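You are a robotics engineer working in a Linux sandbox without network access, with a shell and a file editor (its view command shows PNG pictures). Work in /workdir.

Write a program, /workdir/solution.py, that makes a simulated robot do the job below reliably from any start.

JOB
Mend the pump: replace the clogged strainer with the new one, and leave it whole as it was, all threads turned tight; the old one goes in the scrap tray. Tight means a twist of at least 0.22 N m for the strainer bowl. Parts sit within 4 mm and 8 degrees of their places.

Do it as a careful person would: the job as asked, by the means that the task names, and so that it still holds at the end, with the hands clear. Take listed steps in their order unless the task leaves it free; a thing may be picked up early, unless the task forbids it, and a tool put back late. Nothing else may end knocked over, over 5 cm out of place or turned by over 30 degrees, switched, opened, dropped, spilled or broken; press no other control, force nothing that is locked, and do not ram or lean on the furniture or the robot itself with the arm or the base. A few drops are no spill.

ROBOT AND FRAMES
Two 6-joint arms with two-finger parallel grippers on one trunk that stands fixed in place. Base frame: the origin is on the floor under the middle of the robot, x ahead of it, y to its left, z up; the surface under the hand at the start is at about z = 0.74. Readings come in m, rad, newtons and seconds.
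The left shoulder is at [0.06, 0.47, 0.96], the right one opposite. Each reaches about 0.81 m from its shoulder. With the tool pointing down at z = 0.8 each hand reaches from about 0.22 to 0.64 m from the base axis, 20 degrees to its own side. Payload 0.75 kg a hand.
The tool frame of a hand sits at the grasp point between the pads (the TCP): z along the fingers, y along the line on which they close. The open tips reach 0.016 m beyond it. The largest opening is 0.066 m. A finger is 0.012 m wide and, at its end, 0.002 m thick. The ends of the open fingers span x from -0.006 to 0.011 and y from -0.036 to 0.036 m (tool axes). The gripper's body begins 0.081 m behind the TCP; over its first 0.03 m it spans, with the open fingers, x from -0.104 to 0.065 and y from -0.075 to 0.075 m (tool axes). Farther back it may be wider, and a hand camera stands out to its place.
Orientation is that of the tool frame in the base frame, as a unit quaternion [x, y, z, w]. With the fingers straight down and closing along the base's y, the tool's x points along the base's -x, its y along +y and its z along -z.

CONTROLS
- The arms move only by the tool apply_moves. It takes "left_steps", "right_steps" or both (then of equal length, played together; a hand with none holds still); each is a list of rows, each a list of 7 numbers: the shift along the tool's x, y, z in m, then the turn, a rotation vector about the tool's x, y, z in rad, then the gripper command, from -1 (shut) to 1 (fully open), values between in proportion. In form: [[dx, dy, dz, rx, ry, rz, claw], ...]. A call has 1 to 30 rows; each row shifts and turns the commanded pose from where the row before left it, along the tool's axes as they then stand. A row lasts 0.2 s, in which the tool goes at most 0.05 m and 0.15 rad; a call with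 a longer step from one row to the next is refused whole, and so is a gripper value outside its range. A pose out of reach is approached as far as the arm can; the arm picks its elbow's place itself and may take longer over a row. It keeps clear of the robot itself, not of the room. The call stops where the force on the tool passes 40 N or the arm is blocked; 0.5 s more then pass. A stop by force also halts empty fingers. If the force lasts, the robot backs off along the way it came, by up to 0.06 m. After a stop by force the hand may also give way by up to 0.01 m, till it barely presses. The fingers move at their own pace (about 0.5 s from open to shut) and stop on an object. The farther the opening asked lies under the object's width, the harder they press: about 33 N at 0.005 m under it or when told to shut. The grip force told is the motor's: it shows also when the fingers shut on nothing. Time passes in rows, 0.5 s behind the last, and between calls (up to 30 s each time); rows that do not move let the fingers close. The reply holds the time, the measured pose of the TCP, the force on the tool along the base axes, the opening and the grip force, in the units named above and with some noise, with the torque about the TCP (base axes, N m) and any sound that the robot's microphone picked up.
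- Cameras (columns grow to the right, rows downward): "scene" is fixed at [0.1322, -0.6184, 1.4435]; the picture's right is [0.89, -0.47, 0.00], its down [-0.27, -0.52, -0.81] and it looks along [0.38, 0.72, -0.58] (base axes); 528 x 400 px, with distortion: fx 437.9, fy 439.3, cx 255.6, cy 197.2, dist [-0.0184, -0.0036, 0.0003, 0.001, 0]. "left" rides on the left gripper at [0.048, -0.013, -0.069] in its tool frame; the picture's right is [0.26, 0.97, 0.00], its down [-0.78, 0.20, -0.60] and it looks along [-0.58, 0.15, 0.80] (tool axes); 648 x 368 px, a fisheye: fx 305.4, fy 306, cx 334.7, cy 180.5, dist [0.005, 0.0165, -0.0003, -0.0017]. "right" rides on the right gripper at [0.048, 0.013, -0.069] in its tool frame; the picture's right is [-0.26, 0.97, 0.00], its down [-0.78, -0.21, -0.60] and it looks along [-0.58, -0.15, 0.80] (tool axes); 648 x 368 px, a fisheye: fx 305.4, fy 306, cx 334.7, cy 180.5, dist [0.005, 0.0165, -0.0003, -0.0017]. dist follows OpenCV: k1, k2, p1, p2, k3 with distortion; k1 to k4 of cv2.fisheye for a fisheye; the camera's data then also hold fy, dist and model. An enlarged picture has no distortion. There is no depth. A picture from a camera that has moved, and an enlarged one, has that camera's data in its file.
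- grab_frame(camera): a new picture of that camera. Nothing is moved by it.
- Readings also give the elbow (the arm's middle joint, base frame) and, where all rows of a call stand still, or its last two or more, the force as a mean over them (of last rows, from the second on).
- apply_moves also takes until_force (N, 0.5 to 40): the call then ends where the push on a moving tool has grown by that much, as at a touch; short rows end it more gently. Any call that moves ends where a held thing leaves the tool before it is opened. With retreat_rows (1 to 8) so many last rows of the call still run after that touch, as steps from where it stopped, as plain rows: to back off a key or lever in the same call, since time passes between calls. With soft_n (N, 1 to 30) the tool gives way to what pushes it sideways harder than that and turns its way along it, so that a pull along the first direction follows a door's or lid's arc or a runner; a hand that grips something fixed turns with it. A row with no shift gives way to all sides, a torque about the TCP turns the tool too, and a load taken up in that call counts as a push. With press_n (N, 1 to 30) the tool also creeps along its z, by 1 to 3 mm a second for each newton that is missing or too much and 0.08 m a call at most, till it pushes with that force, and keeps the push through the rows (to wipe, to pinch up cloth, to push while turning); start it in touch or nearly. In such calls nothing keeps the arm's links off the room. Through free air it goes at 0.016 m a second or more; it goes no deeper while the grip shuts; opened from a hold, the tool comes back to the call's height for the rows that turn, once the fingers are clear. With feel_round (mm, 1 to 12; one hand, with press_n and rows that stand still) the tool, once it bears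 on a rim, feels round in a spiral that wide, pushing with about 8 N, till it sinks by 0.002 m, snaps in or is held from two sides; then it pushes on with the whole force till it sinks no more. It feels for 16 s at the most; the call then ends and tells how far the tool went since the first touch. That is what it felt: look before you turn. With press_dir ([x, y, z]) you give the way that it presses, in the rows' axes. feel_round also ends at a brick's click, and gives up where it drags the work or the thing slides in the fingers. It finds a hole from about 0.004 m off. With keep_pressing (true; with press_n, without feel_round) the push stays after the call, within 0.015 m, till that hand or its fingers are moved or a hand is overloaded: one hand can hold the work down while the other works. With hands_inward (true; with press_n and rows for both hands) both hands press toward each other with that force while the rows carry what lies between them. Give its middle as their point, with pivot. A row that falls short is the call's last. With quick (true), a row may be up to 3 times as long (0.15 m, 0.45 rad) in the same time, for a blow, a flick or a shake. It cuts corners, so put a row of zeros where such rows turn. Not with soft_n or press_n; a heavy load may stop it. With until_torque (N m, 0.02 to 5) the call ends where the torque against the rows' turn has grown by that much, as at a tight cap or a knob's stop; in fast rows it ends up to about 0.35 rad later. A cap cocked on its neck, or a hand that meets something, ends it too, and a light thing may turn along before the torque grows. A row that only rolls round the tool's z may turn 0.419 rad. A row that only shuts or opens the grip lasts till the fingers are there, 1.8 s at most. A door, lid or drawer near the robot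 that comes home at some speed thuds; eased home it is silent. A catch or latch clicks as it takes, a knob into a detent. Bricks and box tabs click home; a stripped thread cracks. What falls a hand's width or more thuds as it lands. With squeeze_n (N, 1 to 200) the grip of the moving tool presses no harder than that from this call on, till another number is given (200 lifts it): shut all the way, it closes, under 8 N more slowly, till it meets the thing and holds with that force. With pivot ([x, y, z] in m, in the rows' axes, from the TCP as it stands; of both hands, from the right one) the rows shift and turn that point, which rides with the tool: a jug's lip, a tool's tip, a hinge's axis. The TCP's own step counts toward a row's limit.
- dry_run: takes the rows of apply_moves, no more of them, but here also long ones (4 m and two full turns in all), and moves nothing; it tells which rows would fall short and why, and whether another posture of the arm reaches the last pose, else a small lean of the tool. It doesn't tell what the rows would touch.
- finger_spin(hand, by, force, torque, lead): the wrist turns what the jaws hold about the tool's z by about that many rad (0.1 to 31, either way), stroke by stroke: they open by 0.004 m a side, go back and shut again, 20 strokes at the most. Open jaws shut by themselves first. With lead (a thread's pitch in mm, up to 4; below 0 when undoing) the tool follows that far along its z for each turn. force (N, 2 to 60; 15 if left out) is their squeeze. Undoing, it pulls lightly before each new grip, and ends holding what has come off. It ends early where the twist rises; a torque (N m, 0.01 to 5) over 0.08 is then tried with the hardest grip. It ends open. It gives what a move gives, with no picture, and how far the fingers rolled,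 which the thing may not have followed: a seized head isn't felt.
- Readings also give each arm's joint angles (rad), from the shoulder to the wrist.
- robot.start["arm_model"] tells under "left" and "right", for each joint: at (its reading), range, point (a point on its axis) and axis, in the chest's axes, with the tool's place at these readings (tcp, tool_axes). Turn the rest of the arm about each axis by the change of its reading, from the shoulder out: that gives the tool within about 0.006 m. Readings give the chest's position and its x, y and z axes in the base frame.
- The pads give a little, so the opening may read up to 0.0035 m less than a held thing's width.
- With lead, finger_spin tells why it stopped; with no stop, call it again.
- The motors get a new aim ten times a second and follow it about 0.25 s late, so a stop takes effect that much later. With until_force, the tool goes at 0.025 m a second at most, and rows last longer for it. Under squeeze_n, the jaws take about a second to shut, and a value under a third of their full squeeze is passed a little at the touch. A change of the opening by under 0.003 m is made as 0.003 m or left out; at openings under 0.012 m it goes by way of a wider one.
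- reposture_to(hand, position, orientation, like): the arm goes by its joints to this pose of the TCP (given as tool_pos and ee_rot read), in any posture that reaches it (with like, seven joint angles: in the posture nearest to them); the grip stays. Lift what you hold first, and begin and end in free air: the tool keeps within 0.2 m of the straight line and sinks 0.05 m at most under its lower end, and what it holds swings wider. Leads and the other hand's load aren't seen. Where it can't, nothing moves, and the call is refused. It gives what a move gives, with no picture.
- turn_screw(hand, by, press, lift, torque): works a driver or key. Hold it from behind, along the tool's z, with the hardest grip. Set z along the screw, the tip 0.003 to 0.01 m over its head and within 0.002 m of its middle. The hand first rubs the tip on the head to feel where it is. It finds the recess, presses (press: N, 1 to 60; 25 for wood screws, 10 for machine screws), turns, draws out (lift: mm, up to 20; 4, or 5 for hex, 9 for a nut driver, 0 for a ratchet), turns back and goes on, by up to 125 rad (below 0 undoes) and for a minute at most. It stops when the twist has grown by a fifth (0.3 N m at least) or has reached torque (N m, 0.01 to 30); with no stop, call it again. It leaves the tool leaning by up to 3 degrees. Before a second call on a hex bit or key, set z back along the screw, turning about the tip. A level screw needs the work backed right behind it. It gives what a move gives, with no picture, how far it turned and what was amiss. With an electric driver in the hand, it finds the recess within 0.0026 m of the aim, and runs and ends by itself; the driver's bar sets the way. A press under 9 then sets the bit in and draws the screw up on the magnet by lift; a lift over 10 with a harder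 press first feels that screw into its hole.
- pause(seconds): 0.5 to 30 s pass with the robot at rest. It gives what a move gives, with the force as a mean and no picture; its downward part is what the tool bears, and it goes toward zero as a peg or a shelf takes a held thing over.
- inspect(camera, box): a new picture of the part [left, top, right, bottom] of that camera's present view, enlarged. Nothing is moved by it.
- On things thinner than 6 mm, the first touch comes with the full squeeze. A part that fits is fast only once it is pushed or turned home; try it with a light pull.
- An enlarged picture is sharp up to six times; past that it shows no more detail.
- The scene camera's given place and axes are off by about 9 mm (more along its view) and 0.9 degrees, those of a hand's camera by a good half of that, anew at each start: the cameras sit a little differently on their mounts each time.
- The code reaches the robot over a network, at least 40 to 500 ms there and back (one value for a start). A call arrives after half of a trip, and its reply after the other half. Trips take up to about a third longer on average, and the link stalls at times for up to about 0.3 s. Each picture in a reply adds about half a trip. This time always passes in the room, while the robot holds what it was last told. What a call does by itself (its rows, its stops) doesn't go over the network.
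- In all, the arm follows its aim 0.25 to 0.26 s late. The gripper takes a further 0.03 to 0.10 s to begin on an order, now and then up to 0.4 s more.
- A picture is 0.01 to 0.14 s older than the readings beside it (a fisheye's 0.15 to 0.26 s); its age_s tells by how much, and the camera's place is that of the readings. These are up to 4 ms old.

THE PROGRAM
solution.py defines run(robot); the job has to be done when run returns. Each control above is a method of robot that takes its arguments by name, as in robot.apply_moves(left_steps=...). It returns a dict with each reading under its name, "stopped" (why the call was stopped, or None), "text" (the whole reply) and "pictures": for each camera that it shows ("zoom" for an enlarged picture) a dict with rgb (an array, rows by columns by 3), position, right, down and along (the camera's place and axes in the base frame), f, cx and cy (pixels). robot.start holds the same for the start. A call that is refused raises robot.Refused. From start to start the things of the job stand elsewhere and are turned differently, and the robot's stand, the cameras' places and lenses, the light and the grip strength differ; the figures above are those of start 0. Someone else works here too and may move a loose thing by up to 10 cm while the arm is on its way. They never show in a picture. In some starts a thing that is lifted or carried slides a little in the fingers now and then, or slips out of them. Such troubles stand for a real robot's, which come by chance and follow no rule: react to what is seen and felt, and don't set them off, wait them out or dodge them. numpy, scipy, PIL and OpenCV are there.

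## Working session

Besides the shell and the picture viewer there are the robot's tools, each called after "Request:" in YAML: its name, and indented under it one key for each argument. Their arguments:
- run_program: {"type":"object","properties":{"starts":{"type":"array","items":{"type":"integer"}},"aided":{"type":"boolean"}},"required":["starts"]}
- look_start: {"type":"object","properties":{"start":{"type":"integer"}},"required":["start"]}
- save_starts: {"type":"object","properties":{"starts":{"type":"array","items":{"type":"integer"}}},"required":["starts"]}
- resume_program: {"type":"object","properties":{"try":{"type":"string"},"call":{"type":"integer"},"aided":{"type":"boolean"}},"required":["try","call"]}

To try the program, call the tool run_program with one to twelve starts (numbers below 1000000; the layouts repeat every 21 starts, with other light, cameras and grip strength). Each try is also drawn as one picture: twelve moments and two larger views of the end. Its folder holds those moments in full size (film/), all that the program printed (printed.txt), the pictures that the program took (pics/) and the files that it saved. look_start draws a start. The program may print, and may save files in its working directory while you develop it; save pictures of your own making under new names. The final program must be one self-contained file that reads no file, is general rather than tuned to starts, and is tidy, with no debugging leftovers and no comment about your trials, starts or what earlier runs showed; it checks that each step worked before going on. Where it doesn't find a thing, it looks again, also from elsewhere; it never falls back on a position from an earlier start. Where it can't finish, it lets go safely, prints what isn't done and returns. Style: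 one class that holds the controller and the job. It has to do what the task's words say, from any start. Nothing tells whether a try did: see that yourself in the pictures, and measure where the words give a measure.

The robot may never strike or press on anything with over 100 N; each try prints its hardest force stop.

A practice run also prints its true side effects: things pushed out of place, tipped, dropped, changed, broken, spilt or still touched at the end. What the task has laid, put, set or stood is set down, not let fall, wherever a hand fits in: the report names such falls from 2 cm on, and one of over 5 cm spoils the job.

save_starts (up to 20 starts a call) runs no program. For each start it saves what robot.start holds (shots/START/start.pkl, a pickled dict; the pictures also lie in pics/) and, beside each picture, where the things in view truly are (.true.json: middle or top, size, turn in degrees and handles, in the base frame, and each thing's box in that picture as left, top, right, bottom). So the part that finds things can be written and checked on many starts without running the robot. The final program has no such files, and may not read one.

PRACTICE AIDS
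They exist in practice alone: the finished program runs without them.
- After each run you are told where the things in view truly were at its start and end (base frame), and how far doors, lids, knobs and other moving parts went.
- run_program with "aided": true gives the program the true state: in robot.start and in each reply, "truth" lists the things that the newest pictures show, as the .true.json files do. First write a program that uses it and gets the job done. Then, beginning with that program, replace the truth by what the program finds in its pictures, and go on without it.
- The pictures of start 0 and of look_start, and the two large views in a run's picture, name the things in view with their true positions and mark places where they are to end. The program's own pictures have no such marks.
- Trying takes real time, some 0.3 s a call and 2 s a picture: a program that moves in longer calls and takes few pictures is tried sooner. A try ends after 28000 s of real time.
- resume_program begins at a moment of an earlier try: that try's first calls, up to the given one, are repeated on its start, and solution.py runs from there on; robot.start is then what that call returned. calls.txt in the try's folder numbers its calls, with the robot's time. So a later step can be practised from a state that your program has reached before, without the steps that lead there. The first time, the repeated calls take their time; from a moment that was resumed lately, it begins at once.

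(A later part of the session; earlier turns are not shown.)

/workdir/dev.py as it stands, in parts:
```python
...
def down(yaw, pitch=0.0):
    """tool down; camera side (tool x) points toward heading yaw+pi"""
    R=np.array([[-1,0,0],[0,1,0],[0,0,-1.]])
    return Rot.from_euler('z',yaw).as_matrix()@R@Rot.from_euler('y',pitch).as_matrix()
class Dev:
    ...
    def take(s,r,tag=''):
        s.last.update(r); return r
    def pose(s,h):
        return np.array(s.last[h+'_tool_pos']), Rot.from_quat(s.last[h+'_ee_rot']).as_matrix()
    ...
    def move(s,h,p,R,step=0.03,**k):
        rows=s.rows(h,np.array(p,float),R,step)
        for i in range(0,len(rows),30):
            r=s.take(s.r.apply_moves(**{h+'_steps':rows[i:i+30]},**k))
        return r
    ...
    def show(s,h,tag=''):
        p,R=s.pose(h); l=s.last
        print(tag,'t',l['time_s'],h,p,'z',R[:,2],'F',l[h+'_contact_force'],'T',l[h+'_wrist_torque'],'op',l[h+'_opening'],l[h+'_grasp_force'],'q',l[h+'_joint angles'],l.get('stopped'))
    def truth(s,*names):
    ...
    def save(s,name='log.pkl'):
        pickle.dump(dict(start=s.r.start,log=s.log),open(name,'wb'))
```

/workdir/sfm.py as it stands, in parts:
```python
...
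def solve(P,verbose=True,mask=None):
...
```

```bash
cd /workdir; cat > kin.py <<'E'
import pickle,sys,numpy as np
from scipy.spatial.transform import Rotation as Rot
from scipy.optimize import least_squares
np.set_printoptions(precision=2,suppress=True,linewidth=200)
JJ=[0,1,3,4,5,6]
def fk(m,q):
    R=np.eye(3);t=np.zeros(3);ax=[];pt=[]
    for j in JJ:
        a=R@np.array(m['axis'][j]);a/=np.linalg.norm(a);p=R@m['point'][j]+t
        ax.append(a);pt.append(p+[0,0,0.96])
        D=Rot.from_rotvec(a*(q[j]-m['at'][j])).as_matrix()
        R=D@R;t=D@(t-p)+p
    return R@m['tcp']+t+[0,0,0.96],R@Rot.from_matrix(np.array(m['tool_axes']).T).as_matrix(),np.array(ax),np.array(pt)
if __name__=='__main__':
    D=pickle.load(open(sys.argv[1]+'/log.pkl','rb'));L=[l for l in D['log'] if l['box'] is None];m=D['start']['arm_model']['left']
    R,C,X,cnt,R0,C0=pickle.load(open(sys.argv[1]+'/sfm.pkl','rb'))
    S=[]
    for i,l in enumerate(L):
        s=l['state'];p,Rt,ax,pt=fk(m,s['left_joint angles'])
        Rr=Rot.from_quat(s['left_ee_rot']).as_matrix()
        if i<8: print((p-s['left_tool_pos'])*1e3,np.degrees(Rot.from_matrix(Rt@Rr.T).as_rotvec()),Rr.T@(C0[i]-s['left_tool_pos'])*1e3)
        # gravity torque
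        ms=[(1,0.8,(pt[1]+pt[2])/2),(2,0.6,(pt[2]+pt[4])/2),(4,0.15,pt[4]),(5,0.6,p-0.12*Rt[:,2])]
        tau=np.array([sum(ax[j]@np.cross(c-pt[j],[0,0,-9.81*w]) for k,w,c in ms if k>=j) for j in range(6)])
        S.append((ax,pt,tau,Rr,p))
    ok=cnt>45
    def model(x,i):
        ax,pt,tau,Rr,p=S[i];dq=x[:6]+x[6:12]*tau*0.01
        Rc=R0[i]@Rot.from_rotvec(x[12:15]).as_matrix();c=C0[i]+Rr@x[15:18];pp=p.copy();Dd=np.eye(3)
        for j in range(5,-1,-1):
            Dj=Rot.from_rotvec(ax[j]*dq[j]).as_matrix();Rc=Dj@Rc;c=Dj@(c-pt[j])+pt[j];pp=Dj@(pp-pt[j])+pt[j];Dd=Dj@Dd
        return Rc,c,pp-p,Dd
    def res(x):
        G=Rot.from_rotvec(x[18:21]).as_matrix();o=[]
        for i in np.where(ok)[0]:
            Rc,c,_,_=model(x,i)
            o.append(np.r_[np.degrees(Rot.from_matrix(G@R[i]@Rc.T).as_rotvec())/0.05,((1+x[24])*G@(C[i]-C0[0])+C0[0]+x[21:24]-c)/0.0003])
        return np.r_[np.ravel(o),x[:6]/0.05,x[6:12]/1.5,x[12:15]/0.01,x[15:18]/0.004]
    f=least_squares(res,np.zeros(25),loss='soft_l1');x=f.x
    sd=np.sqrt(np.diag(np.linalg.inv(f.jac.T@f.jac)))
    print('off',np.degrees(x[:6]),np.degrees(sd[:6]),'comp',x[6:12],sd[6:12],'\ncam',np.degrees(x[12:15]),x[15:18]*1e3,sd[15:18]*1e3,'G',np.degrees(x[18:21]),x[21:24]*1e3,x[24])
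    r=f.fun[:ok.sum()*6].reshape(-1,6)*([0.05]*3+[0.3]*3)
    for i,e in zip(np.where(ok)[0],r):
        _,_,dp,Dd=model(x,i);print(i,cnt[i],e,'| tcp err',dp*1e3,np.degrees(Rot.from_matrix(Dd).as_rotvec()),S[i][2])
E
python3 kin.py runs/005_start4; python3 kin.py runs/005_start3 | tail -36
```

```text
[-0.04  0.36  0.19] [0.09 0.05 0.11] [ 47.45 -11.9  -69.13]
[-0.26  0.37 -0.55] [ 0.19  0.06 -0.08] [ 47.22 -12.28 -69.05]
[-0.15  0.03  0.15] [ 0.    0.01 -0.05] [ 47.41 -11.68 -69.42]
[-0.18  0.02  0.39] [ 0.08  0.   -0.03] [ 48.37 -11.57 -69.15]
[ 0.18  0.21 -0.15] [ 0.07 -0.06  0.11] [ 48.27 -11.19 -68.7 ]
[-0.3  -0.02  0.14] [ 0.13 -0.05 -0.04] [ 47.   -12.54 -69.24]
[-0.28  0.09  0.24] [-0.01  0.03 -0.03] [ 47.23 -11.93 -69.62]
[-0.35 -0.06 -0.37] [ 0.13  0.01 -0.03] [ 47.9  -11.66 -67.7 ]
off [-0.56 -0.09  1.08 -1.44  0.09 -1.29] [2.69 0.14 1.1  0.06 0.17 0.7 ] comp [-0.    0.01 -0.64  0.41  0.69  0.  ] [1.5  0.02 0.63 0.91 0.75 1.5 ] 
cam [-0.75 -0.51 -0.28] [0.35 1.61 1.41] [0.27 0.63 0.87] G [ 0.32 -1.66 -0.79] [3.85 8.75 0.41] 0.0348179492884626
0 82 [-0.   -0.02 -0.02  0.09  0.19  0.16] | tcp err [6.66 5.97 0.67] [ 0.92 -1.08 -0.63] [ 0.    4.9   3.08  0.   -0.01  0.  ]
1 114 [ 0.01 -0.01 -0.    0.16  0.04  0.19] | tcp err [7.47 5.7  0.63] [ 0.85 -1.16 -0.6 ] [ 0.    5.67  3.08 -0.   -0.    0.  ]
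2 169 [ 0.02  0.03  0.01 -0.08 -0.04 -0.13] | tcp err [8.2  5.4  0.65] [ 0.78 -1.2  -0.71] [ 0.    6.4   3.09  0.   -0.    0.  ]
3 172 [-0.01 -0.03 -0.   -0.02  0.01 -0.21] | tcp err [7.62 5.61 0.6 ] [ 0.82 -1.13 -0.87] [ 0.    5.87  3.06 -0.   -0.01  0.  ]
4 143 [-0.02 -0.02  0.01 -0.04 -0.12 -0.07] | tcp err [6.81 5.89 0.6 ] [ 0.92 -1.09 -0.93] [ 0.    5.05  3.06 -0.    0.   -0.  ]
5 193 [-0.01 -0.    0.01  0.2  -0.12 -0.01] | tcp err [7.47 5.62 0.69] [ 0.88 -1.19 -0.82] [ 0.    5.52  3.1   0.    0.01 -0.  ]
6 198 [-0.02  0.01 -0.    0.07  0.12 -0.  ] | tcp err [7.56 5.66 0.67] [ 0.84 -1.16 -0.7 ] [ 0.    5.75  3.09  0.   -0.    0.  ]
7 207 [ 0.01 -0.01  0.01  0.2  -0.19  0.3 ] | tcp err [7.6  5.61 0.63] [ 0.84 -1.16 -0.83] [ 0.    5.76  3.08 -0.   -0.    0.  ]
8 161 [-0.01  0.15 -0.01  0.7  -0.05  1.21] | tcp err [7.51 5.58 0.58] [ 0.85 -1.14 -0.97] [ 0.    5.72  3.05  0.    0.   -0.  ]
9 159 [ 0.01  0.05 -0.02  0.3   0.1  -0.14] | tcp err [7.55 5.6  0.62] [ 0.84 -1.14 -0.89] [ 0.    5.74  3.06  0.   -0.01  0.  ]
10 158 [-0.01  0.03  0.01  0.22 -0.06  0.08] | tcp err [7.72 5.17 0.63] [ 0.78 -1.18 -0.89] [ 0.    5.55  3.06  0.   -0.01  0.  ]
11 202 [-0.01 -0.02  0.01 -0.48 -0.23 -0.25] | tcp err [7.53 5.57 0.66] [ 0.86 -1.19 -0.83] [ 0.    5.57  3.09 -0.    0.01 -0.  ]
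12 180 [-0.01 -0.03 -0.03  0.15  0.31 -0.36] | tcp err [7.37 6.15 0.61] [ 0.91 -1.12 -0.78] [ 0.    5.99  3.09 -0.    0.   -0.  ]
13 168 [-0.    0.05 -0.01  0.24  0.12  0.13] | tcp err [7.55 5.69 0.57] [ 0.83 -1.12 -0.88] [ 0.    5.86  3.06 -0.   -0.02  0.  ]
14 130 [ 0.05 -0.01  0.02 -0.2  -0.35  0.01] | tcp err [7.56 5.6  0.68] [ 0.85 -1.15 -0.84] [ 0.    5.71  3.08  0.   -0.    0.  ]
15 194 [ 0.   -0.02  0.01 -0.13 -0.07 -0.3 ] | tcp err [7.56 5.6  0.63] [ 0.85 -1.16 -0.85] [ 0.    5.69  3.08 -0.    0.   -0.  ]
16 101 [ 0.04  0.03  0.04  0.   -0.35  0.41] | tcp err [7.55 5.6  0.64] [ 0.85 -1.16 -0.85] [ 0.    5.68  3.08 -0.    0.    0.  ]
17 184 [ 0.01  0.03 -0.   -0.04  0.06  0.12] | tcp err [7.53 5.64 0.64] [ 0.85 -1.16 -0.84] [ 0.    5.69  3.08 -0.    0.   -0.  ]
18 74 [ 0.02  0.01  0.01 -0.17 -0.13 -0.12] | tcp err [ 7.28  5.74 -0.24] [ 0.6  -1.   -0.65] [ 0.    6.37  2.98 -0.06 -0.11  0.  ]
19 159 [ 0.04  0.    0.02  0.18 -0.43 -0.06] | tcp err [7.55 5.7  0.53] [ 0.82 -1.12 -0.87] [ 0.    5.88  3.06 -0.01 -0.02  0.  ]
20 159 [ 0.03  0.07 -0.05  0.    0.06  0.96] | tcp err [7.42 4.86 1.64] [ 1.09 -1.34 -0.89] [ 0.    5.    3.15  0.08  0.11 -0.  ]
21 215 [ 0.01 -0.01  0.01 -0.15  0.32  0.  ] | tcp err [7.52 5.58 0.72] [ 0.88 -1.2  -0.82] [ 0.    5.53  3.1   0.    0.02 -0.  ]
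22 172 [-0.02 -0.01 -0.01 -0.06  0.19 -0.45] | tcp err [7.   7.2  0.56] [ 1.01 -1.   -0.61] [ 0.    6.83  3.08 -0.   -0.    0.  ]
23 140 [-0.01 -0.02 -0.02 -0.08 -0.06 -0.  ] | tcp err [6.98 7.23 0.56] [ 1.02 -1.   -0.6 ] [ 0.    6.85  3.07 -0.   -0.    0.  ]
24 79 [ 0.03 -0.01  0.03  0.2  -0.18  0.1 ] | tcp err [6.98 7.23 0.64] [ 1.02 -0.98 -0.63] [ 0.    6.86  3.08  0.   -0.01  0.  ]
25 64 [ 0.05  0.02  0.03 -0.09 -0.33  0.32] | tcp err [6.99 7.21 0.61] [ 1.02 -0.99 -0.62] [ 0.    6.85  3.08  0.   -0.01  0.  ]
26 59 [-0.01 -0.01 -0.   -0.21  0.03  0.52] | tcp err [7.   7.21 0.6 ] [ 1.02 -1.   -0.61] [ 0.    6.83  3.08 -0.   -0.    0.  ]
28 61 [ 0.03  0.02 -0.01 -0.31 -0.29  0.32] | tcp err [7.06 7.16 0.62] [ 1.03 -1.02 -0.78] [ 0.    6.8   3.09 -0.    0.   -0.  ]
29 142 [-0.02 -0.   -0.03 -0.1   0.16 -0.11] | tcp err [7.04 7.17 0.61] [ 1.03 -1.01 -0.79] [ 0.    6.79  3.09 -0.    0.   -0.  ]
30 87 [-0.02 -0.24  0.03 -0.34  0.07 -1.64] | tcp err [8.48 6.09 0.55] [ 0.86 -1.17 -0.47] [ 0.    7.54  3.05  0.    0.01 -0.  ]
31 52 [-0.07 -0.01 -0.04  0.41  0.67 -0.05] | tcp err [9.43 5.   0.56] [ 0.68 -1.25 -0.59] [ 0.    7.96  3.07  0.   -0.    0.  ]
35 65 [-0.03 -0.08  0.04 -1.09  0.28 -0.36] | tcp err [6.18 5.51 0.5 ] [ 0.91 -1.05 -1.04] [ 0.    3.94  3.01 -0.   -0.    0.  ]
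36 64 [-0.01  0.02 -0.05  0.02  1.58 -0.26] | tcp err [4.12 6.92 0.61] [ 1.2  -0.79 -0.8 ] [ 0.    3.29  3.08 -0.   -0.    0.  ]
[-0.34 -0.28  0.58] [-0.09  0.07  0.08] [ 46.47 -12.58 -69.91]
[0.27 0.13 0.29] [-0.08 -0.04  0.08] [ 46.93 -11.76 -68.39]
off [ 0.52 -0.1   0.34 -3.97 -0.65  3.43] [2.75 0.16 1.1  0.06 0.18 0.61] comp [-0.    0.01 -0.03  1.44  0.02  0.  ] [1.5  0.02 0.63 1.05 0.76 1.5 ] 
cam [-0.32  0.32  0.07] [4.77 0.92 4.13] [0.27 0.59 0.87] G [ 1.96 -3.38  2.34] [-8.39 -4.04 -7.75] 0.06657142486105923
0 84 [ 0.01 -0.02 -0.01 -0.01 -0.2   0.21] | tcp err [ 9.26  3.83 -0.46] [ 1.5  -3.74  3.22] [ 0.    5.23  3.07 -0.   -0.01  0.  ]
1 97 [ 0.06  0.02  0.03  0.19 -0.11  0.32] | tcp err [ 8.72  4.46 -0.43] [ 1.8  -3.58  3.23] [ 0.    5.66  3.07 -0.   -0.    0.  ]
2 137 [ 0.02  0.02  0.07 -0.14  0.03  0.08] | tcp err [ 8.62  3.84 -0.36] [ 1.61 -3.66  2.92] [ 0.    6.39  3.09 -0.   -0.    0.  ]
3 108 [-0.02  0.04 -0.01  0.08  0.33  0.03] | tcp err [ 8.55  4.49 -0.44] [ 1.83 -3.61  2.48] [ 0.    5.92  3.06 -0.   -0.01  0.  ]
4 100 [-0.01 -0.03 -0.02  0.04 -0.21 -0.  ] | tcp err [ 8.4   5.33 -0.44] [ 2.   -3.37  2.33] [ 0.    5.04  3.06 -0.    0.   -0.  ]
5 144 [ 0.01 -0.04  0.01 -0.25  0.2  -0.28] | tcp err [ 8.63  4.59 -0.37] [ 1.75 -3.48  2.59] [ 0.    5.5   3.09 -0.    0.01 -0.  ]
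6 151 [ 0.01  0.01  0.02 -0.15 -0.02  0.18] | tcp err [ 8.68  4.52 -0.37] [ 1.8  -3.57  2.94] [ 0.    5.72  3.09  0.   -0.   -0.  ]
7 147 [-0.04 -0.05  0.01 -0.15 -0.04 -0.44] | tcp err [ 8.61  4.49 -0.35] [ 1.77 -3.55  2.66] [ 0.    5.77  3.09  0.    0.   -0.  ]
8 111 [-0.05  0.05 -0.03  0.46  0.2   0.25] | tcp err [ 8.4   4.45 -0.43] [ 1.75 -3.5   2.15] [ 0.    5.73  3.04 -0.    0.   -0.  ]
9 154 [ 0.    0.06  0.    0.4  -0.17 -0.07] | tcp err [ 8.6   4.58 -0.47] [ 1.85 -3.61  2.41] [ 0.    5.75  3.06 -0.   -0.01  0.  ]
10 112 [ 0.   -0.05 -0.01  0.15  0.21 -0.44] | tcp err [ 8.89  4.14 -0.4 ] [ 1.61 -3.67  2.43] [ 0.    5.54  3.06  0.   -0.01  0.  ]
11 162 [-0.   -0.    0.03 -0.09 -0.09 -0.16] | tcp err [ 8.68  4.45 -0.34] [ 1.71 -3.52  2.6 ] [ 0.    5.57  3.09  0.    0.01 -0.  ]
12 143 [-0.01  0.   -0.   -0.09  0.03 -0.12] | tcp err [ 8.28  4.87 -0.37] [ 1.97 -3.45  2.72] [ 0.    6.    3.09 -0.    0.   -0.  ]
13 125 [-0.01 -0.    0.    0.11 -0.    0.22] | tcp err [ 8.54  4.6  -0.45] [ 1.87 -3.6   2.47] [ 0.    5.86  3.06 -0.   -0.01  0.  ]
14 93 [ 0.03 -0.04 -0.01 -0.15  0.13 -0.28] | tcp err [ 8.59  4.55 -0.37] [ 1.79 -3.54  2.53] [ 0.    5.7   3.08  0.    0.   -0.  ]
15 146 [ 0.01  0.03 -0.02  0.19  0.   -0.2 ] | tcp err [ 8.62  4.56 -0.41] [ 1.81 -3.57  2.53] [ 0.    5.69  3.07 -0.   -0.    0.  ]
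16 75 [ 0.    0.   -0.03  0.26  0.22 -0.37] | tcp err [ 8.61  4.52 -0.38] [ 1.77 -3.54  2.58] [ 0.    5.69  3.08 -0.    0.   -0.  ]
17 159 [ 0.01 -0.    0.01 -0.15  0.03 -0.04] | tcp err [ 8.62  4.53 -0.43] [ 1.78 -3.54  2.6 ] [ 0.    5.69  3.09 -0.    0.   -0.  ]
18 47 [ 0.    0.02 -0.    0.02  0.13 -0.56] | tcp err [ 7.98  4.95 -2.63] [ 2.92 -3.86  2.92] [ 0.    6.39  2.98 -0.06 -0.11  0.  ]
19 126 [-0.07  0.03 -0.01  0.21 -0.01  0.63] | tcp err [ 8.53  4.68 -0.6 ] [ 1.93 -3.6   2.49] [ 0.    5.87  3.06 -0.01 -0.02  0.  ]
20 134 [ 0.01  0.06 -0.1  -0.04 -0.35  0.75] | tcp err [7.63 2.32 2.24] [ 0.5  -3.15  1.89] [ 0.    5.    3.15  0.08  0.11 -0.  ]
21 150 [ 0.03 -0.02  0.03 -0.01  0.05  0.09] | tcp err [ 8.64  4.45 -0.19] [ 1.67 -3.5   2.59] [ 0.    5.54  3.1   0.    0.01 -0.  ]
22 104 [-0.03 -0.02 -0.01 -0.11 -0.13 -0.32] | tcp err [ 7.48  5.31 -0.5 ] [ 2.38 -3.22  3.25] [ 0.    6.87  3.07 -0.01 -0.    0.  ]
23 102 [-0.03 -0.01 -0.01  0.05  0.11  0.03] | tcp err [ 7.48  5.32 -0.36] [ 2.37 -3.26  3.17] [ 0.    6.88  3.08 -0.   -0.01  0.  ]
24 47 [-0.   -0.04  0.01 -0.45  0.03 -0.25] | tcp err [ 7.47  5.36 -0.44] [ 2.41 -3.26  3.16] [ 0.    6.88  3.07 -0.   -0.01  0.  ]
25 74 [ 0.02 -0.02  0.01 -0.25 -0.55  0.43] | tcp err [ 7.47  5.37 -0.37] [ 2.36 -3.22  3.19] [ 0.    6.81  3.08 -0.   -0.    0.  ]
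26 48 [-0.02  0.02  0.01 -0.03 -0.01  0.75] | tcp err [ 7.49  5.34 -0.37] [ 2.35 -3.22  3.2 ] [ 0.    6.81  3.08 -0.   -0.    0.  ]
29 95 [-0.    0.06  0.01  0.05 -0.06  0.14] | tcp err [ 7.45  5.4  -0.34] [ 2.33 -3.22  2.7 ] [ 0.    6.78  3.09 -0.    0.   -0.  ]
30 87 [-0.03  0.32 -0.1   1.38  1.07  0.99] | tcp err [ 8.    3.46 -0.23] [ 1.64 -3.56  3.5 ] [ 0.    7.56  3.06  0.    0.   -0.  ]
31 57 [ 0.09 -0.2   0.38 -1.06 -1.3  -2.08] | tcp err [ 8.26  2.44 -0.21] [ 1.25 -3.8   3.21] [ 0.    7.94  3.08  0.   -0.   -0.  ]
35 56 [ 0.03  0.   -0.01  0.49 -0.12  0.12] | tcp err [ 8.66  5.77 -0.55] [ 2.04 -3.36  1.97] [ 0.    3.92  3.   -0.   -0.01  0.  ]
36 53 [ 0.   -0.02  0.04 -0.39  0.17 -0.1 ] | tcp err [ 6.99  8.56 -0.67] [ 2.98 -2.61  2.68] [ 0.    3.24  3.09 -0.01  0.   -0.  ]
```

```bash
cd /workdir; head -c 1500 runs/003_start3/printed.txt | tail -c 700; cat > solution.py <<'E'
import sys,os,time
sys.path.insert(0,'/workdir')
from dev import *
from kin import fk
np.set_printoptions(precision=1,suppress=True,linewidth=200)
def ik(m,p,R,q):
    q=np.array(q,float)
    for i in range(8):
        a,A,ax,pt=fk(m,q)
        J=np.r_[np.cross(ax,a-pt).T,ax.T]
        q[[0,1,3,4,5,6]]+=np.linalg.solve(J,np.r_[p-a,Rot.from_matrix(R@A.T).as_rotvec()])
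    return q
def run(robot):
    d=Dev(robot); h='left'; m=robot.start['arm_model'][h]
    d.move('right',[0.15,-0.45,1.1],down(-0.5))
    cp,cR=d.pose(h)
    st=dict(p=np.array(robot.start['left_tool_pos']),R=Rot.from_quat(robot.start['left_ee_rot']).as_matrix())
    rec=[]
    def rep(tag):
        p,R=d.pose(h);q0=d.last[h+'_joint angles']
        qc=ik(m,st['p'],st['R'],q0);qm=ik(m,p,R,q0)
        rec.append((tag,d.last['time_s'],qc,qm,q0,st['p'].copy(),p))
        print(tag,d.last['time_s'],'pos err mm',(p-st['p'])*1e3,'rot',np.degrees(Rot.from_matrix(R@st['R'].T).as_rotvec()),'q err mrad',((qm-qc)*1e3)[[0,1,3,4,5,6]],'F',d.last[h+'_contact_force'])
    def go(p,R,tag,step=0.03):
        rows=d.rows(h,np.array(p),R,step,p0=st['p'],R0=st['R']);st['p']=np.array(p);st['R']=R
        d.take(robot.apply_moves(left_steps=rows));rep(tag)
    def wait(t):
        d.take(robot.pause(seconds=t));rep('  wait')
    R=down(-0.4);c=np.array([0.34,0.2,0.98])
    go(c,R,'go')
    for t in (0.5,0.5,1,2,4,8): wait(t)
    r=robot.grab_frame(camera='left');print(r.keys())
    for ax in range(3):
        for sg in (1,-1):
            e=np.eye(3)[ax]*sg
            go(c+0.03*e,R,f'out{ax}{sg}');wait(1);wait(2)
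            go(c,R,f'back{ax}{sg}');wait(1);wait(2)
    for z in np.r_[np.arange(1,9),np.arange(7,-9,-1),np.arange(-7,1)]:
        go(c+[0,0,z*0.008],R,f'z{z}',0.004)
    for z in np.r_[np.arange(1,9),np.arange(7,-9,-1),np.arange(-7,1)]:
        go(c+[z*0.0007,z*0.0007,0],R,f'xy{z}',0.004)
    pickle.dump(rec,open('rec.pkl','wb'))
E
```

```text
ot_top_z': [0.809, 0.879]}, {'name': 'scrap', 'top': [0.463, -0.26, 0.744], 'size': [0.124, 0.104], 'yaw': -114.0}, {'name': 'paint feed pump', 'centre': [0.497, 0.215, 0.835], 'size': [0.35, 0.226, 0.191], 'yaw': -90.0, 'tilt': 0, 'foot_top_z': [0.74, 0.931]}, {'name': 'scrap tray', 'centre': [0.463, -0.26, 0.755], 'size': [0.13, 0.11, 0.03], 'yaw': -114.0, 'tilt': 0, 'foot_top_z': [0.74, 0.77]}]
2.65 times; it has an f, cx and cy of its own
{'position': array([ 0.2083, -0.8705,  1.0919]), 'right': array([ 0.9636, -0.2672,  0.    ]), 'down': array([-0.0538, -0.194 , -0.9795]), 'along': array([ 0.2617,  0.9439, -0.2013]), 'f': 1265.4, 'cx': -197.0, 'cy': 232.1, 'age_s': 0.078} (399, 528, 3)
```

Request:
run_program:
  starts: [4]

```text
start 4: the program ran to its end; ended at 182 s after 109 calls; force stops 0; side effects: none; picture: runs/006_start4/film.png
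truly, at the start (base frame, m): new strainer middle [0.289, -0.045, 0.775], turned 31.0 degrees; sealing disc middle [0.42, 0.1, 0.885], turned -90.0 degrees; strainer bowl middle [0.42, 0.1, 0.86], turned -90.0 degrees; clogged strainer middle [0.42, 0.1, 0.844], turned -90.0 degrees; scrap top [0.5, -0.256, 0.744], turned -89.0 degrees; paint feed pump middle [0.497, 0.215, 0.835], turned -90.0 degrees; scrap tray middle [0.5, -0.256, 0.755], turned -89.0 degrees
truly, at the end (base frame, m): new strainer middle [0.289, -0.045, 0.775], turned 31.0 degrees; sealing disc middle [0.42, 0.1, 0.885], turned -90.0 degrees; strainer bowl middle [0.42, 0.1, 0.86], turned -90.0 degrees; clogged strainer middle [0.42, 0.1, 0.844], turned -90.0 degrees; scrap top [0.5, -0.256, 0.744], turned -89.0 degrees; paint feed pump middle [0.497, 0.215, 0.835], turned -90.0 degrees
 0.6  0.7 -0. ] q err mrad [-3.6 15.2  2.4  0.6 -1.5 -4.4] F [3.5, -2.1, -2.4]
xy3 161.2 pos err mm [ 0.6  0.6 -6.3] rot [ 0.6  0.6 -0. ] q err mrad [-2.  14.3  2.6 -0.5 -2.4 -2.5] F [2.9, -2.8, -2.2]
xy2 162.3 pos err mm [ 0.9  0.8 -6.1] rot [ 0.6  0.6 -0. ] q err mrad [-2.9 14.3  1.8 -0.4 -1.7 -3.4] F [4.7, -4.0, -1.5]
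xy1 163.4 pos err mm [ 1.2  0.9 -5.9] rot [ 0.6  0.6 -0. ] q err mrad [-3.6 14.6  0.7 -0.4 -0.9 -4.2] F [5.0, -4.4, -1.9]
xy0 164.5 pos err mm [ 1.1  0.9 -5.5] rot [ 0.6  0.6 -0. ] q err mrad [-3.4 14.1  0.1 -0.4  0.3 -4. ] F [4.6, -3.1, -1.3]
xy-1 165.6 pos err mm [ 1.3  1.2 -5.4] rot [ 0.6  0.6 -0. ] q err mrad [-4.4 13.8  0.1 -0.3  0.5 -5. ] F [4.4, -2.8, -1.4]
xy-2 166.7 pos err mm [ 0.8  1.  -5.5] rot [ 0.6  0.6 -0. ] q err mrad [-3.1 13.2  1.3 -0.3 -0.1 -3.7] F [2.8, -1.3, -3.6]
xy-3 167.8 pos err mm [ 0.6  0.5 -5.1] rot [ 0.6  0.6 -0. ] q err mrad [-1.9 13.5 -0.5 -0.2  1.4 -2.5] F [1.6, -0.9, -3.2]
xy-4 168.9 pos err mm [ 0.8  0.7 -4.9] rot [ 0.6  0.6 -0. ] q err mrad [-2.6 13.3 -0.9 -0.2  2.1 -3.2] F [4.0, -4.1, 0.4]
xy-5 170.1 pos err mm [ 1.   0.9 -4.8] rot [ 0.6  0.6 -0. ] q err mrad [-3.4 13.2 -1.2 -0.2  2.4 -4. ] F [4.8, -3.1, -1.1]
xy-6 171.1 pos err mm [ 0.8  1.  -4.8] rot [ 0.6  0.6 -0. ] q err mrad [-3.2 12.5 -0.3 -0.1  2.1 -3.8] F [5.2, -3.1, -0.6]
xy-7 172.2 pos err mm [ 1.   1.  -4.7] rot [ 0.6  0.6 -0. ] q err mrad [-3.6 12.9 -1.1 -0.1  2.6 -4.2] F [3.9, -3.4, -1.1]
xy-8 173.3 pos err mm [ 1.1  0.7 -4.5] rot [ 0.6  0.5 -0. ] q err mrad [-2.7 12.6 -1.3 -1.2  1.5 -3.1] F [4.4, -3.0, -2.1]
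xy-7 174.4 pos err mm [ 0.3 -0.  -4.4] rot [ 0.5  0.5 -0. ] q err mrad [-0.8 11.6 -0.3  0.5  0.4 -1.6] F [4.0, -3.0, -1.7]
xy-6 175.5 pos err mm [-0.4 -0.7 -4.3] rot [ 0.5  0.5 -0. ] q err mrad [ 1.7 11.5 -0.6  0.5  0.7  0.9] F [5.3, -5.6, 0.1]
xy-5 176.6 pos err mm [-0.8 -0.9 -4.4] rot [ 0.5  0.5 -0. ] q err mrad [ 2.8 11.1  0.3  0.5  0.3  2. ] F [3.2, -4.7, 0.3]
xy-4 177.7 pos err mm [-1.  -0.6 -4.3] rot [ 0.5  0.5 -0. ] q err mrad [2.7 9.9 1.6 0.5 0.2 1.9] F [4.3, -3.7, 0.6]
xy-3 178.7 pos err mm [-1.1 -0.8 -4.1] rot [ 0.5  0.5 -0. ] q err mrad [3.2 9.9 0.8 0.4 0.9 2.4] F [2.6, -5.1, -0.2]
xy-2 179.9 pos err mm [-1.  -0.6 -4.2] rot [ 0.5  0.5 -0. ] q err mrad [2.7 9.8 1.4 0.4 0.5 1.9] F [4.0, -4.7, -0.3]
xy-1 181.0 pos err mm [-0.9 -0.5 -4.3] rot [ 0.5  0.5 -0. ] q err mrad [2.3 9.9 1.6 0.4 0.2 1.6] F [3.3, -4.7, -1.3]
xy0 182.1 pos err mm [-0.9 -0.4 -4.1] rot [ 0.5  0.5 -0. ] q err mrad [2.2 9.5 1.4 0.3 0.7 1.4] F [2.7, -3.1, -0.3]
```

```bash
cd /workdir; head -92 runs/006_start4/printed.txt | cut -c1-170
```

```text
go 5.0 pos err mm [-0.6 -1.9 -6.4] rot [0.9 0.8 0.1] q err mrad [ 5.3 20.6 -5.6 -1.4  4.9  6.9] F [8.8, -10.5, 1.3]
  wait 6.4 pos err mm [-0.6 -1.4 -6.9] rot [ 0.9  0.9 -0. ] q err mrad [ 3.8 21.  -4.4 -0.4  5.   3.3] F [8.3, -9.6, 1.8]
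  wait 7.9 pos err mm [-0.7 -1.2 -6.7] rot [ 0.9  0.9 -0. ] q err mrad [ 3.7 20.2 -3.9 -0.4  5.4  3.1] F [8.3, -8.8, 1.0]
  wait 9.8 pos err mm [-0.7 -1.1 -6.6] rot [ 0.9  0.8 -0. ] q err mrad [ 4.  18.8 -2.4 -1.5  3.6  3.7] F [6.6, -6.8, 1.0]
  wait 12.7 pos err mm [-0.8 -0.8 -6.4] rot [ 0.9  0.8 -0. ] q err mrad [ 3.7 17.7 -1.7 -1.5  3.9  3.3] F [7.1, -7.5, 0.7]
  wait 17.6 pos err mm [-0.9 -0.7 -6.1] rot [0.7 0.7 0.1] q err mrad [ 3.3 15.3  0.5 -0.9  1.4  4.8] F [5.1, -4.8, -0.6]
  wait 26.5 pos err mm [-0.8 -0.4 -5.1] rot [ 0.6  0.6 -0. ] q err mrad [ 2.3 12.3  1.1 -0.3  1.   1.7] F [3.6, -3.9, -1.1]
dict_keys(['stopped', 'text', 'taken', 'pictures'])
out01 28.1 pos err mm [-2.5 -0.3  1.8] rot [-0.2 -0.3 -0. ] q err mrad [  5.2 -10.7   8.9  -1.3  -4.3   4.8] F [-8.8, 6.4, -4.3]
  wait 30.0 pos err mm [-1.3 -0.4  2.2] rot [-0.2 -0.3 -0. ] q err mrad [ 3.4 -7.9  3.5 -1.3 -1.8  3. ] F [-8.7, 7.7, -3.7]
  wait 32.9 pos err mm [-0.9 -0.6  2.5] rot [-0.3 -0.4 -0. ] q err mrad [ 2.8 -8.4  3.3 -0.5 -3.8  2.2] F [-6.9, 5.2, -2.6]
back01 34.0 pos err mm [ 2.5 -0.2 -6.8] rot [ 0.8  0.9 -0. ] q err mrad [-4.6 24.7 -9.7  1.2  5.6 -5.6] F [9.9, -9.0, 1.2]
  wait 35.9 pos err mm [ 1.5  0.3 -7.2] rot [ 0.8  0.9 -0. ] q err mrad [-3.8 21.6 -4.2  1.2  3.1 -4.8] F [9.4, -7.9, 1.3]
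  wait 38.7 pos err mm [ 1.2  0.4 -7.1] rot [ 0.8  0.9 -0.2] q err mrad [-3.5 20.6 -3.2  1.2  3.1 -6.4] F [8.4, -6.2, 0.6]
out0-1 39.8 pos err mm [ 2.4 -0.3 -6.1] rot [ 0.7  0.8 -0. ] q err mrad [-4.8 23.  -8.2  1.2  4.1 -5.8] F [8.8, -8.6, 1.3]
  wait 41.7 pos err mm [ 1.1 -0.2 -6.4] rot [ 0.7  0.7 -0. ] q err mrad [-1.8 19.2 -2.3  0.   0.3 -2.5] F [8.7, -9.3, 0.8]
  wait 44.6 pos err mm [ 0.8 -0.1 -6.3] rot [ 0.7  0.7 -0. ] q err mrad [-1.4 18.2 -1.4  0.   0.4 -2.1] F [6.6, -7.7, 0.6]
back0-1 45.6 pos err mm [-3.4  0.7  2.7] rot [-0.3 -0.3 -0.2] q err mrad [  4.7 -16.   12.    0.1  -3.2   2.1] F [-9.1, 7.2, -3.9]
  wait 47.5 pos err mm [-2.   0.9  2.8] rot [-0.4 -0.3 -0.2] q err mrad [  1.  -14.    9.    1.9  -3.3  -2.1] F [-6.8, 7.0, -2.5]
  wait 50.4 pos err mm [-1.6  0.7  3.1] rot [-0.3 -0.4  0.1] q err mrad [  2.1 -13.2   7.   -1.   -2.6   3.6] F [-6.2, 5.1, -1.8]
out11 51.5 pos err mm [ 0.4 -2.6 -5.3] rot [ 0.6  0.8 -0. ] q err mrad [ 4.2 22.1 -9.9  0.9  5.7  3.2] F [9.9, -8.7, 1.6]
  wait 53.5 pos err mm [ 0.1 -1.3 -5.5] rot [ 0.6  0.8 -0. ] q err mrad [ 2.  18.9 -5.1  0.9  4.1  1.1] F [8.5, -8.9, 1.7]
  wait 56.3 pos err mm [ 0.  -1.  -5.4] rot [0.6 0.8 0.1] q err mrad [ 1.6 17.9 -4.2  0.9  4.1  2.7] F [6.8, -7.5, 0.5]
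back11 57.5 pos err mm [-1.7  1.8  2.4] rot [-0.3 -0.3 -0. ] q err mrad [ -0.4 -14.3  10.8   0.2  -3.7  -1.1] F [-7.1, 7.8, -4.4]
  wait 59.4 pos err mm [-1.7  0.6  3. ] rot [-0.3 -0.3 -0. ] q err mrad [  1.9 -12.1   5.8   0.1  -0.9   1.2] F [-6.8, 6.9, -3.4]
  wait 62.3 pos err mm [-1.5  0.2  3.3] rot [-0.3 -0.3 -0.2] q err mrad [  2.2 -11.    3.3   0.1   0.5  -0.4] F [-5.3, 6.5, -2.3]
out1-1 63.4 pos err mm [-1.   2.3  2.8] rot [-0.3 -0.3 -0. ] q err mrad [ -2.  -14.3  10.4  -0.2  -3.3  -2.6] F [-8.2, 8.7, -4.1]
  wait 65.2 pos err mm [-1.   1.1  2.9] rot [-0.3 -0.3 -0. ] q err mrad [  0.1 -11.5   6.2  -0.2  -1.9  -0.6] F [-5.9, 8.5, -2.4]
  wait 68.1 pos err mm [-0.8  0.7  3.2] rot [-0.3 -0.3 -0. ] q err mrad [  0.4 -10.3   3.5  -0.2  -0.4  -0.3] F [-5.8, 6.1, -1.7]
back1-1 69.2 pos err mm [-0.2 -3.5 -6.8] rot [ 0.8  0.9 -0. ] q err mrad [  6.1  25.8 -11.3   1.4   6.    5.1] F [8.8, -8.9, 1.4]
  wait 71.1 pos err mm [-0.6 -2.2 -6.5] rot [ 0.8  0.9 -0. ] q err mrad [ 4.5 21.8 -6.8  1.4  5.6  3.5] F [8.2, -9.2, 1.9]
  wait 74.0 pos err mm [-0.7 -1.9 -6.4] rot [ 0.8  0.9 -0. ] q err mrad [ 4.1 20.8 -5.8  1.4  5.6  3.1] F [7.0, -7.5, 0.3]
out21 75.3 pos err mm [ -0.7  -0.4 -10.9] rot [ 1.  1. -0.] q err mrad [ 2.5 20.8  9.5 -1.  -5.9  2. ] F [0.2, -2.0, -7.0]
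  wait 77.2 pos err mm [-0.5 -0.5 -9.9] rot [1.  1.  0.1] q err mrad [ 2.3 21.   5.9 -1.  -2.5  3.8] F [0.7, -1.5, -5.3]
  wait 80.1 pos err mm [-0.3 -0.7 -8.8] rot [ 0.8  0.9 -0. ] q err mrad [ 1.2 18.8  5.1  1.3 -3.3  0.3] F [1.3, -2.0, -5.2]
back21 81.4 pos err mm [ 0.7 -1.6  3.5] rot [-0.  -0.1 -0. ] q err mrad [  2.3   1.5 -13.9  -1.1  10.8   1.8] F [2.6, -3.9, 3.6]
  wait 83.3 pos err mm [ 0.3 -0.7  2. ] rot [ 0.  0. -0.] q err mrad [ 0.8  0.7 -7.8 -0.   7.1  0.1] F [2.7, -3.3, 3.9]
  wait 86.2 pos err mm [ 0.1 -0.5  1.5] rot [ 0.  0. -0.] q err mrad [ 0.7  0.2 -5.4 -0.   5.2  0.1] F [2.4, -3.1, 2.4]
out2-1 87.5 pos err mm [ 0.5 -1.1  7.5] rot [-0.6 -0.5 -0. ] q err mrad [  0.4 -12.1  -9.8   1.4   9.1  -0.7] F [1.0, -1.4, 5.1]
  wait 89.4 pos err mm [ 0.2 -0.8  6.9] rot [-0.6 -0.5 -0. ] q err mrad [  0.4 -12.8  -6.7   1.4   6.8  -0.7] F [-0.6, -0.8, 4.9]
  wait 92.3 pos err mm [ 0.3 -0.6  6. ] rot [-0.5 -0.5  0.1] q err mrad [  0.7 -11.5  -5.4  -0.3   5.2   2.1] F [0.1, 0.5, 4.2]
back2-1 93.6 pos err mm [-1.   0.6 -9. ] rot [ 0.7  0.8 -0. ] q err mrad [ 0.6 15.7 10.   0.2 -6.8 -0.1] F [-1.5, 1.1, -6.2]
  wait 95.5 pos err mm [-0.8  0.5 -8. ] rot [ 0.7  0.8 -0. ] q err mrad [ 0.4 15.5  6.8  0.2 -3.5 -0.3] F [-0.3, 0.2, -5.9]
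  wait 98.5 pos err mm [-0.5  0.4 -7. ] rot [ 0.6  0.7 -0. ] q err mrad [-0.2 13.8  5.6  0.8 -3.3 -1.1] F [0.4, 0.6, -3.8]
z1 100.0 pos err mm [-0.8  0.7 -9.9] rot [ 1.  1. -0.] q err mrad [ 0.7 19.5  8.  -1.1 -3.1  0.2] F [0.0, -0.7, -6.9]
z2 101.5 pos err mm [ -0.4   0.3 -10.5] rot [ 1.  1. -0.] q err mrad [ 0.7 21.   7.9 -1.1 -4.6  0.2] F [0.2, -0.9, -6.6]
z3 103.0 pos err mm [  0.    0.1 -10.1] rot [ 1.  1. -0.] q err mrad [ 0.4 21.4  6.  -1.1 -3.  -0.1] F [-0.3, 0.3, -6.7]
z4 104.5 pos err mm [  0.1   0.1 -10.8] rot [ 1.   1.1 -0. ] q err mrad [-0.4 22.4  7.  -0.  -3.4 -1. ] F [0.7, -0.4, -7.3]
z5 106.0 pos err mm [  0.2   0.1 -10.9] rot [ 1.   1.1 -0. ] q err mrad [-0.5 21.9  8.  -0.  -3.8 -1.2] F [1.0, -0.7, -6.1]
z6 107.5 pos err mm [-0.1  0.2 -9.9] rot [ 1.   1.1 -0. ] q err mrad [-0.2 19.8  7.4 -0.  -1.1 -0.9] F [1.8, -0.9, -7.1]
z7 108.9 pos err mm [  0.3   0.  -10.2] rot [ 1.   1.1 -0. ] q err mrad [-0.5 20.6  7.3 -0.  -1.9 -1.2] F [0.4, -0.2, -7.0]
z8 110.5 pos err mm [  0.7  -0.3 -10.5] rot [ 1.  1. -0.] q err mrad [-0.1 20.5  8.5 -1.1 -4.6 -0.8] F [0.5, 0.2, -6.6]
z7 112.0 pos err mm [ 1.4 -1.2 -4.9] rot [0.7 0.8 0.1] q err mrad [-0.4 19.9 -9.5  0.2  8.5  0.9] F [9.8, -9.9, 4.6]
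z6 113.5 pos err mm [ 1.2 -0.8 -3.7] rot [ 0.6  0.6 -0. ] q err mrad [-0.5 15.4 -7.7 -0.3  6.7 -1.1] F [6.5, -7.2, 3.9]
z5 115.0 pos err mm [ 0.7 -0.5 -3.3] rot [ 0.6  0.5 -0. ] q err mrad [ 0.4 12.5 -5.2 -1.4  5.5 -0.1] F [8.4, -8.7, 4.9]
z4 116.5 pos err mm [ 1.  -0.6 -1.4] rot [0.3 0.4 0.1] q err mrad [-1.1 10.2 -8.7  0.9  7.4  0. ] F [6.7, -6.5, 4.4]
z3 118.0 pos err mm [ 0.6 -0.5 -0.3] rot [ 0.2  0.2 -0. ] q err mrad [-0.4  5.6 -6.4  0.5  5.2 -1.1] F [5.0, -6.0, 3.9]
z2 119.5 pos err mm [0.4 0.  1.4] rot [ 0.  0. -0.] q err mrad [-0.7  0.1 -4.9 -0.   4.8 -1.4] F [4.3, -5.8, 4.3]
z1 121.0 pos err mm [0. 0. 3.] rot [-0.2 -0.2  0.1] q err mrad [ 0.2 -4.9 -3.7 -0.5  4.2  1.6] F [3.2, -3.5, 4.0]
z0 122.5 pos err mm [ 0.2 -0.2  5.5] rot [-0.5 -0.5 -0. ] q err mrad [  0.2 -10.6  -4.7  -0.3   3.6  -0.4] F [1.6, -1.3, 5.8]
z-1 124.1 pos err mm [ 0.2 -0.2  5.9] rot [-0.6 -0.5 -0. ] q err mrad [ -0.7 -12.   -4.2   1.4   3.5  -1.7] F [1.0, -1.2, 5.2]
z-2 125.5 pos err mm [-0.3  0.   6.1] rot [-0.6 -0.5 -0. ] q err mrad [ -0.2 -14.2  -2.1   1.4   3.5  -1.2] F [0.3, -0.8, 5.3]
z-3 127.0 pos err mm [ 0.6 -0.8  6.3] rot [-0.6 -0.5 -0. ] q err mrad [ -0.3 -11.   -7.    1.4   5.3  -1.4] F [1.0, -1.7, 5.0]
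z-4 128.6 pos err mm [ 0.5 -0.6  7.4] rot [-0.6 -0.5 -0. ] q err mrad [ -0.5 -13.2  -7.9   1.5   8.4  -1.6] F [1.2, -1.4, 5.5]
z-5 130.1 pos err mm [ 0.5 -0.6  5.9] rot [-0.6 -0.5 -0. ] q err mrad [ -0.5 -12.1  -4.2   1.5   3.6  -1.7] F [1.4, -1.3, 4.8]
z-6 131.6 pos err mm [ 1.5 -1.4  5.9] rot [-0.6 -0.5 -0. ] q err mrad [-0.8 -8.6 -9.1  1.5  5.  -2. ] F [1.1, -0.3, 5.0]
z-7 133.1 pos err mm [ 1.  -1.1  5.8] rot [-0.6 -0.5 -0. ] q err mrad [ -0.5 -10.6  -6.    1.5   3.9  -1.7] F [0.8, -1.2, 5.3]
z-8 134.6 pos err mm [ 0.8 -0.8  5.6] rot [-0.5 -0.5 -0.2] q err mrad [  0.2 -11.2  -4.6  -0.3   4.1  -2.3] F [0.8, -1.2, 4.5]
z-7 136.1 pos err mm [-1.3  0.7 -2.1] rot [ 0.1  0.1 -0. ] q err mrad [ 1.3  0.2  7.4 -0.7 -4.8  0.9] F [-4.2, 5.3, -3.8]
z-6 137.6 pos err mm [-1.5  1.  -6. ] rot [ 0.6  0.5 -0. ] q err mrad [ 1.5  9.9  7.8 -1.5 -5.   1.4] F [-3.8, 2.5, -6.0]
z-5 139.1 pos err mm [-1.3  1.3 -9.8] rot [ 0.9  1.  -0. ] q err mrad [-0.4 20.4  6.8  0.7 -3.9 -1.3] F [-1.1, 0.4, -6.3]
z-4 140.6 pos err mm [ -1.5   1.2 -11.2] rot [ 1.   1.1 -0. ] q err mrad [ 0.5 22.8  8.3  0.  -5.1 -0.2] F [-0.1, 0.0, -7.0]
z-3 142.1 pos err mm [ -1.3   0.9 -11. ] rot [ 1.  1. -0.] q err mrad [ 1.2 21.9  8.8 -1.1 -6.3  0.9] F [-0.1, -0.4, -5.6]
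z-2 143.7 pos err mm [ -1.4   1.3 -11.4] rot [ 1.   1.1 -0. ] q err mrad [ 0.1 21.5 10.7  0.  -6.1 -0.6] F [0.4, -0.4, -7.1]
z-1 145.2 pos err mm [ -1.3   1.  -11.2] rot [ 1.   1.1 -0. ] q err mrad [ 0.5 21.4 10.1  0.  -5.4 -0.2] F [0.1, -0.5, -6.3]
z0 146.7 pos err mm [ -1.4   1.1 -11.2] rot [ 1.   1.1 -0. ] q err mrad [ 0.5 20.1 11.7  0.  -5.8 -0.2] F [1.5, 0.1, -8.1]
xy1 147.8 pos err mm [ -1.6   0.3 -10.5] rot [ 1.   1.1 -0. ] q err mrad [ 2.3 20.8  8.3 -0.  -3.1  1.6] F [0.0, -0.4, -6.1]
xy2 148.9 pos err mm [ -1.8  -0.1 -10. ] rot [ 1.  1. -0.] q err mrad [ 4.  19.7  8.1 -1.1 -3.4  3.6] F [1.9, -1.6, -5.2]
xy3 150.0 pos err mm [-1.7 -0.4 -9.4] rot [ 0.9  0.9 -0. ] q err mrad [ 4.  18.3  7.8 -0.5 -4.6  3.5] F [0.0, -2.2, -6.9]
xy4 151.2 pos err mm [-1.7 -0.4 -9.1] rot [ 0.8  1.  -0. ] q err mrad [ 2.7 18.5  6.6  2.2 -2.9  1.4] F [0.7, -1.9, -5.9]
xy5 152.3 pos err mm [-1.3 -0.3 -8.7] rot [ 0.8  0.9 -0. ] q err mrad [ 2.3 17.8  6.2  1.  -3.4  1.4] F [-0.1, -1.6, -5.4]
xy6 153.4 pos err mm [-1.5 -0.6 -8.3] rot [ 0.8  0.9 -0. ] q err mrad [ 3.3 17.6  5.   1.  -2.1  2.3] F [-1.0, -1.1, -6.9]
xy7 154.5 pos err mm [-1.7 -0.5 -7.8] rot [ 0.8  0.9 -0. ] q err mrad [ 3.4 16.5  4.8  1.  -0.7  2.5] F [1.1, -1.5, -4.1]
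xy8 155.6 pos err mm [-1.2 -0.5 -7.8] rot [ 0.7  0.8 -0. ] q err mrad [ 3.1 16.6  4.7 -0.2 -2.4  2.5] F [1.5, -1.8, -5.0]
xy7 156.8 pos err mm [-0.3  0.2 -7.4] rot [ 0.6  0.8 -0. ] q err mrad [-0.6 16.1  3.9  1.6 -2.2 -1.7] F [0.6, -0.1, -5.3]
xy6 157.9 pos err mm [ 0.4  0.8 -7. ] rot [ 0.6  0.7 -0. ] q err mrad [-2.5 15.   3.9  0.5 -2.9 -3.2] F [2.6, -1.8, -2.5]
xy5 159.0 pos err mm [ 0.2  0.4 -6.8] rot [ 0.6  0.7 -0. ] q err mrad [-1.4 15.3  2.9  0.6 -2.1 -2.2] F [2.9, -1.9, -2.2]
xy4 160.1 pos err mm [ 0.8  1.  -6.6] rot [ 0.6  0.7 -0. ] q err mrad [-3.6 15.2  2.4  0.6 -1.5 -4.4] F [3.5, -2.1, -2.4]
xy3 161.2 pos err mm [ 0.6  0.6 -6.3] rot [ 0.6  0.6 -0. ] q err mrad [-2.  14.3  2.6 -0.5 -2.4 -2.5] F [2.9, -2.8, -2.2]
xy2 162.3 pos err mm [ 0.9  0.8 -6.1] rot [ 0.6  0.6 -0. ] q err mrad [-2.9 14.3  1.8 -0.4 -1.7 -3.4] F [4.7, -4.0, -1.5]
xy1 163.4 pos err mm [ 1.2  0.9 -5.9] rot [ 0.6  0.6 -0. ] q err mrad [-3.6 14.6  0.7 -0.4 -0.9 -4.2] F [5.0, -4.4, -1.9]
xy0 164.5 pos err mm [ 1.1  0.9 -5.5] rot [ 0.6  0.6 -0. ] q err mrad [-3.4 14.1  0.1 -0.4  0.3 -4. ] F [4.6, -3.1, -1.3]
```

```bash
cd /workdir; python3 - <<'E'
import pickle,re,numpy as np
from kin import fk
from PIL import Image
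Image.open('pics/scenes1.png').resize((1584,900),Image.LANCZOS).save('pics/a.png')
m=pickle.load(open('shots/4/start.pkl','rb'))['arm_model']['left']
rec=pickle.load(open('runs/006_start4/rec.pkl','rb'))
F=[eval(l.split(' F ')[1]) for l in open('runs/006_start4/printed.txt') if ' F ' in l]
A=[];B=[]
for (tag,t,qc,qm,q0,cp,p),f in zip(rec,F):
    a,R,ax,pt=fk(m,qm);J=np.cross(ax,a-pt)
    A.append(J@f);B.append((qm-qc)[[0,1,3,4,5,6]])
A=np.array(A);B=np.array(B)
for j in range(6):
    k=np.polyfit(B[:,j],A[:,j],1);print(j,k,-k[1]/k[0],np.std(A[:,j]-np.polyval(k,B[:,j]))/k[0])
for s in range(20):
    d=pickle.load(open(f'shots/{s}/start.pkl','rb'))
    from scipy.spatial.transform import Rotation as Rot
    o=[]
    for h in('left','right'):
        mm=d['arm_model'][h];R=np.array(mm['tool_axes']).T;p=d['pictures'][h]
        o.append(np.r_[R.T@(p['position']-d[h+'_tool_pos'])*1e3,R.T@p['along']*100,p['f'],p['cx'],p['cy']])
    if s<8: print(np.round(o[0],1),np.round(o[1],1),d['left_tool_pos'],d['right_tool_pos'])
E
```

```text
0 [70.57  0.01] -0.0001863624647620737 0.0030448278710294356
1 [56.69  0.02] -0.00040524018061423154 0.02296517769871666
2 [339.88  -0.72] 0.0021295318186986575 0.0034296801458288746
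3 [-2.26  0.03] 0.01182178892514827 -0.06057902328576094
4 [-175.69   -0.49] -0.0028005083860385325 -0.005819730608404231
5 [-0.01 -0.  ] -0.0038313278766191794 -0.007716358430681584
[ 46.8 -12.5 -69.2 -57.7  15.3  80.2 305.4 334.7 180.5] [ 47.7  13.9 -69.3 -57.7 -15.3  80.3 305.4 334.7 180.5] [0.2953, 0.1962, 1.1282] [0.2688, -0.1088, 1.065]
[ 45.2 -13.  -64.7 -57.6  15.4  80.3 305.4 334.7 180.5] [ 46.7  11.8 -69.4 -57.7 -15.1  80.3 305.4 334.7 180.5] [0.3184, 0.2723, 1.1186] [0.2848, -0.0553, 1.0638]
[ 48.6 -12.7 -69.3 -57.6  15.4  80.3 305.4 334.7 180.5] [ 48.5  12.  -69.2 -57.6 -15.2  80.3 305.4 334.7 180.5] [0.296, 0.1946, 1.1248] [0.2817, -0.0689, 1.065]
[ 46.7 -12.3 -69.3 -57.7  15.3  80.2 305.4 334.7 180.5] [ 47.9  14.  -69.2 -57.8 -15.2  80.2 305.4 334.7 180.5] [0.2706, 0.1044, 1.0649] [0.268, -0.111, 1.1051]
[ 47.6 -11.7 -69.3 -57.6  15.2  80.3 305.4 334.7 180.5] [ 48.4  13.3 -69.  -57.7 -15.3  80.3 305.4 334.7 180.5] [0.3169, 0.1589, 1.0654] [0.269, -0.1077, 1.0871]
[ 47.6 -11.8 -69.3 -57.6  15.1  80.3 305.4 334.7 180.5] [ 47.9  12.9 -67.7 -57.6 -15.4  80.3 305.4 334.7 180.5] [0.2916, 0.2018, 1.1402] [0.2891, -0.0279, 1.0647]
[ 47.7 -11.4 -69.1 -57.8  15.2  80.2 305.4 334.7 180.5] [ 49.2  12.7 -69.1 -57.7 -15.3  80.2 305.4 334.7 180.5] [0.311, 0.1706, 1.112] [0.2705, -0.105, 1.0652]
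[ 47.3 -11.7 -69.5 -57.7  15.3  80.2 305.4 334.7 180.5] [ 48.7  13.4 -69.3 -57.7 -15.2  80.3 305.4 334.7 180.5] [0.4183, 0.3827, 1.0658] [0.2896, -0.0079, 1.0636]
```

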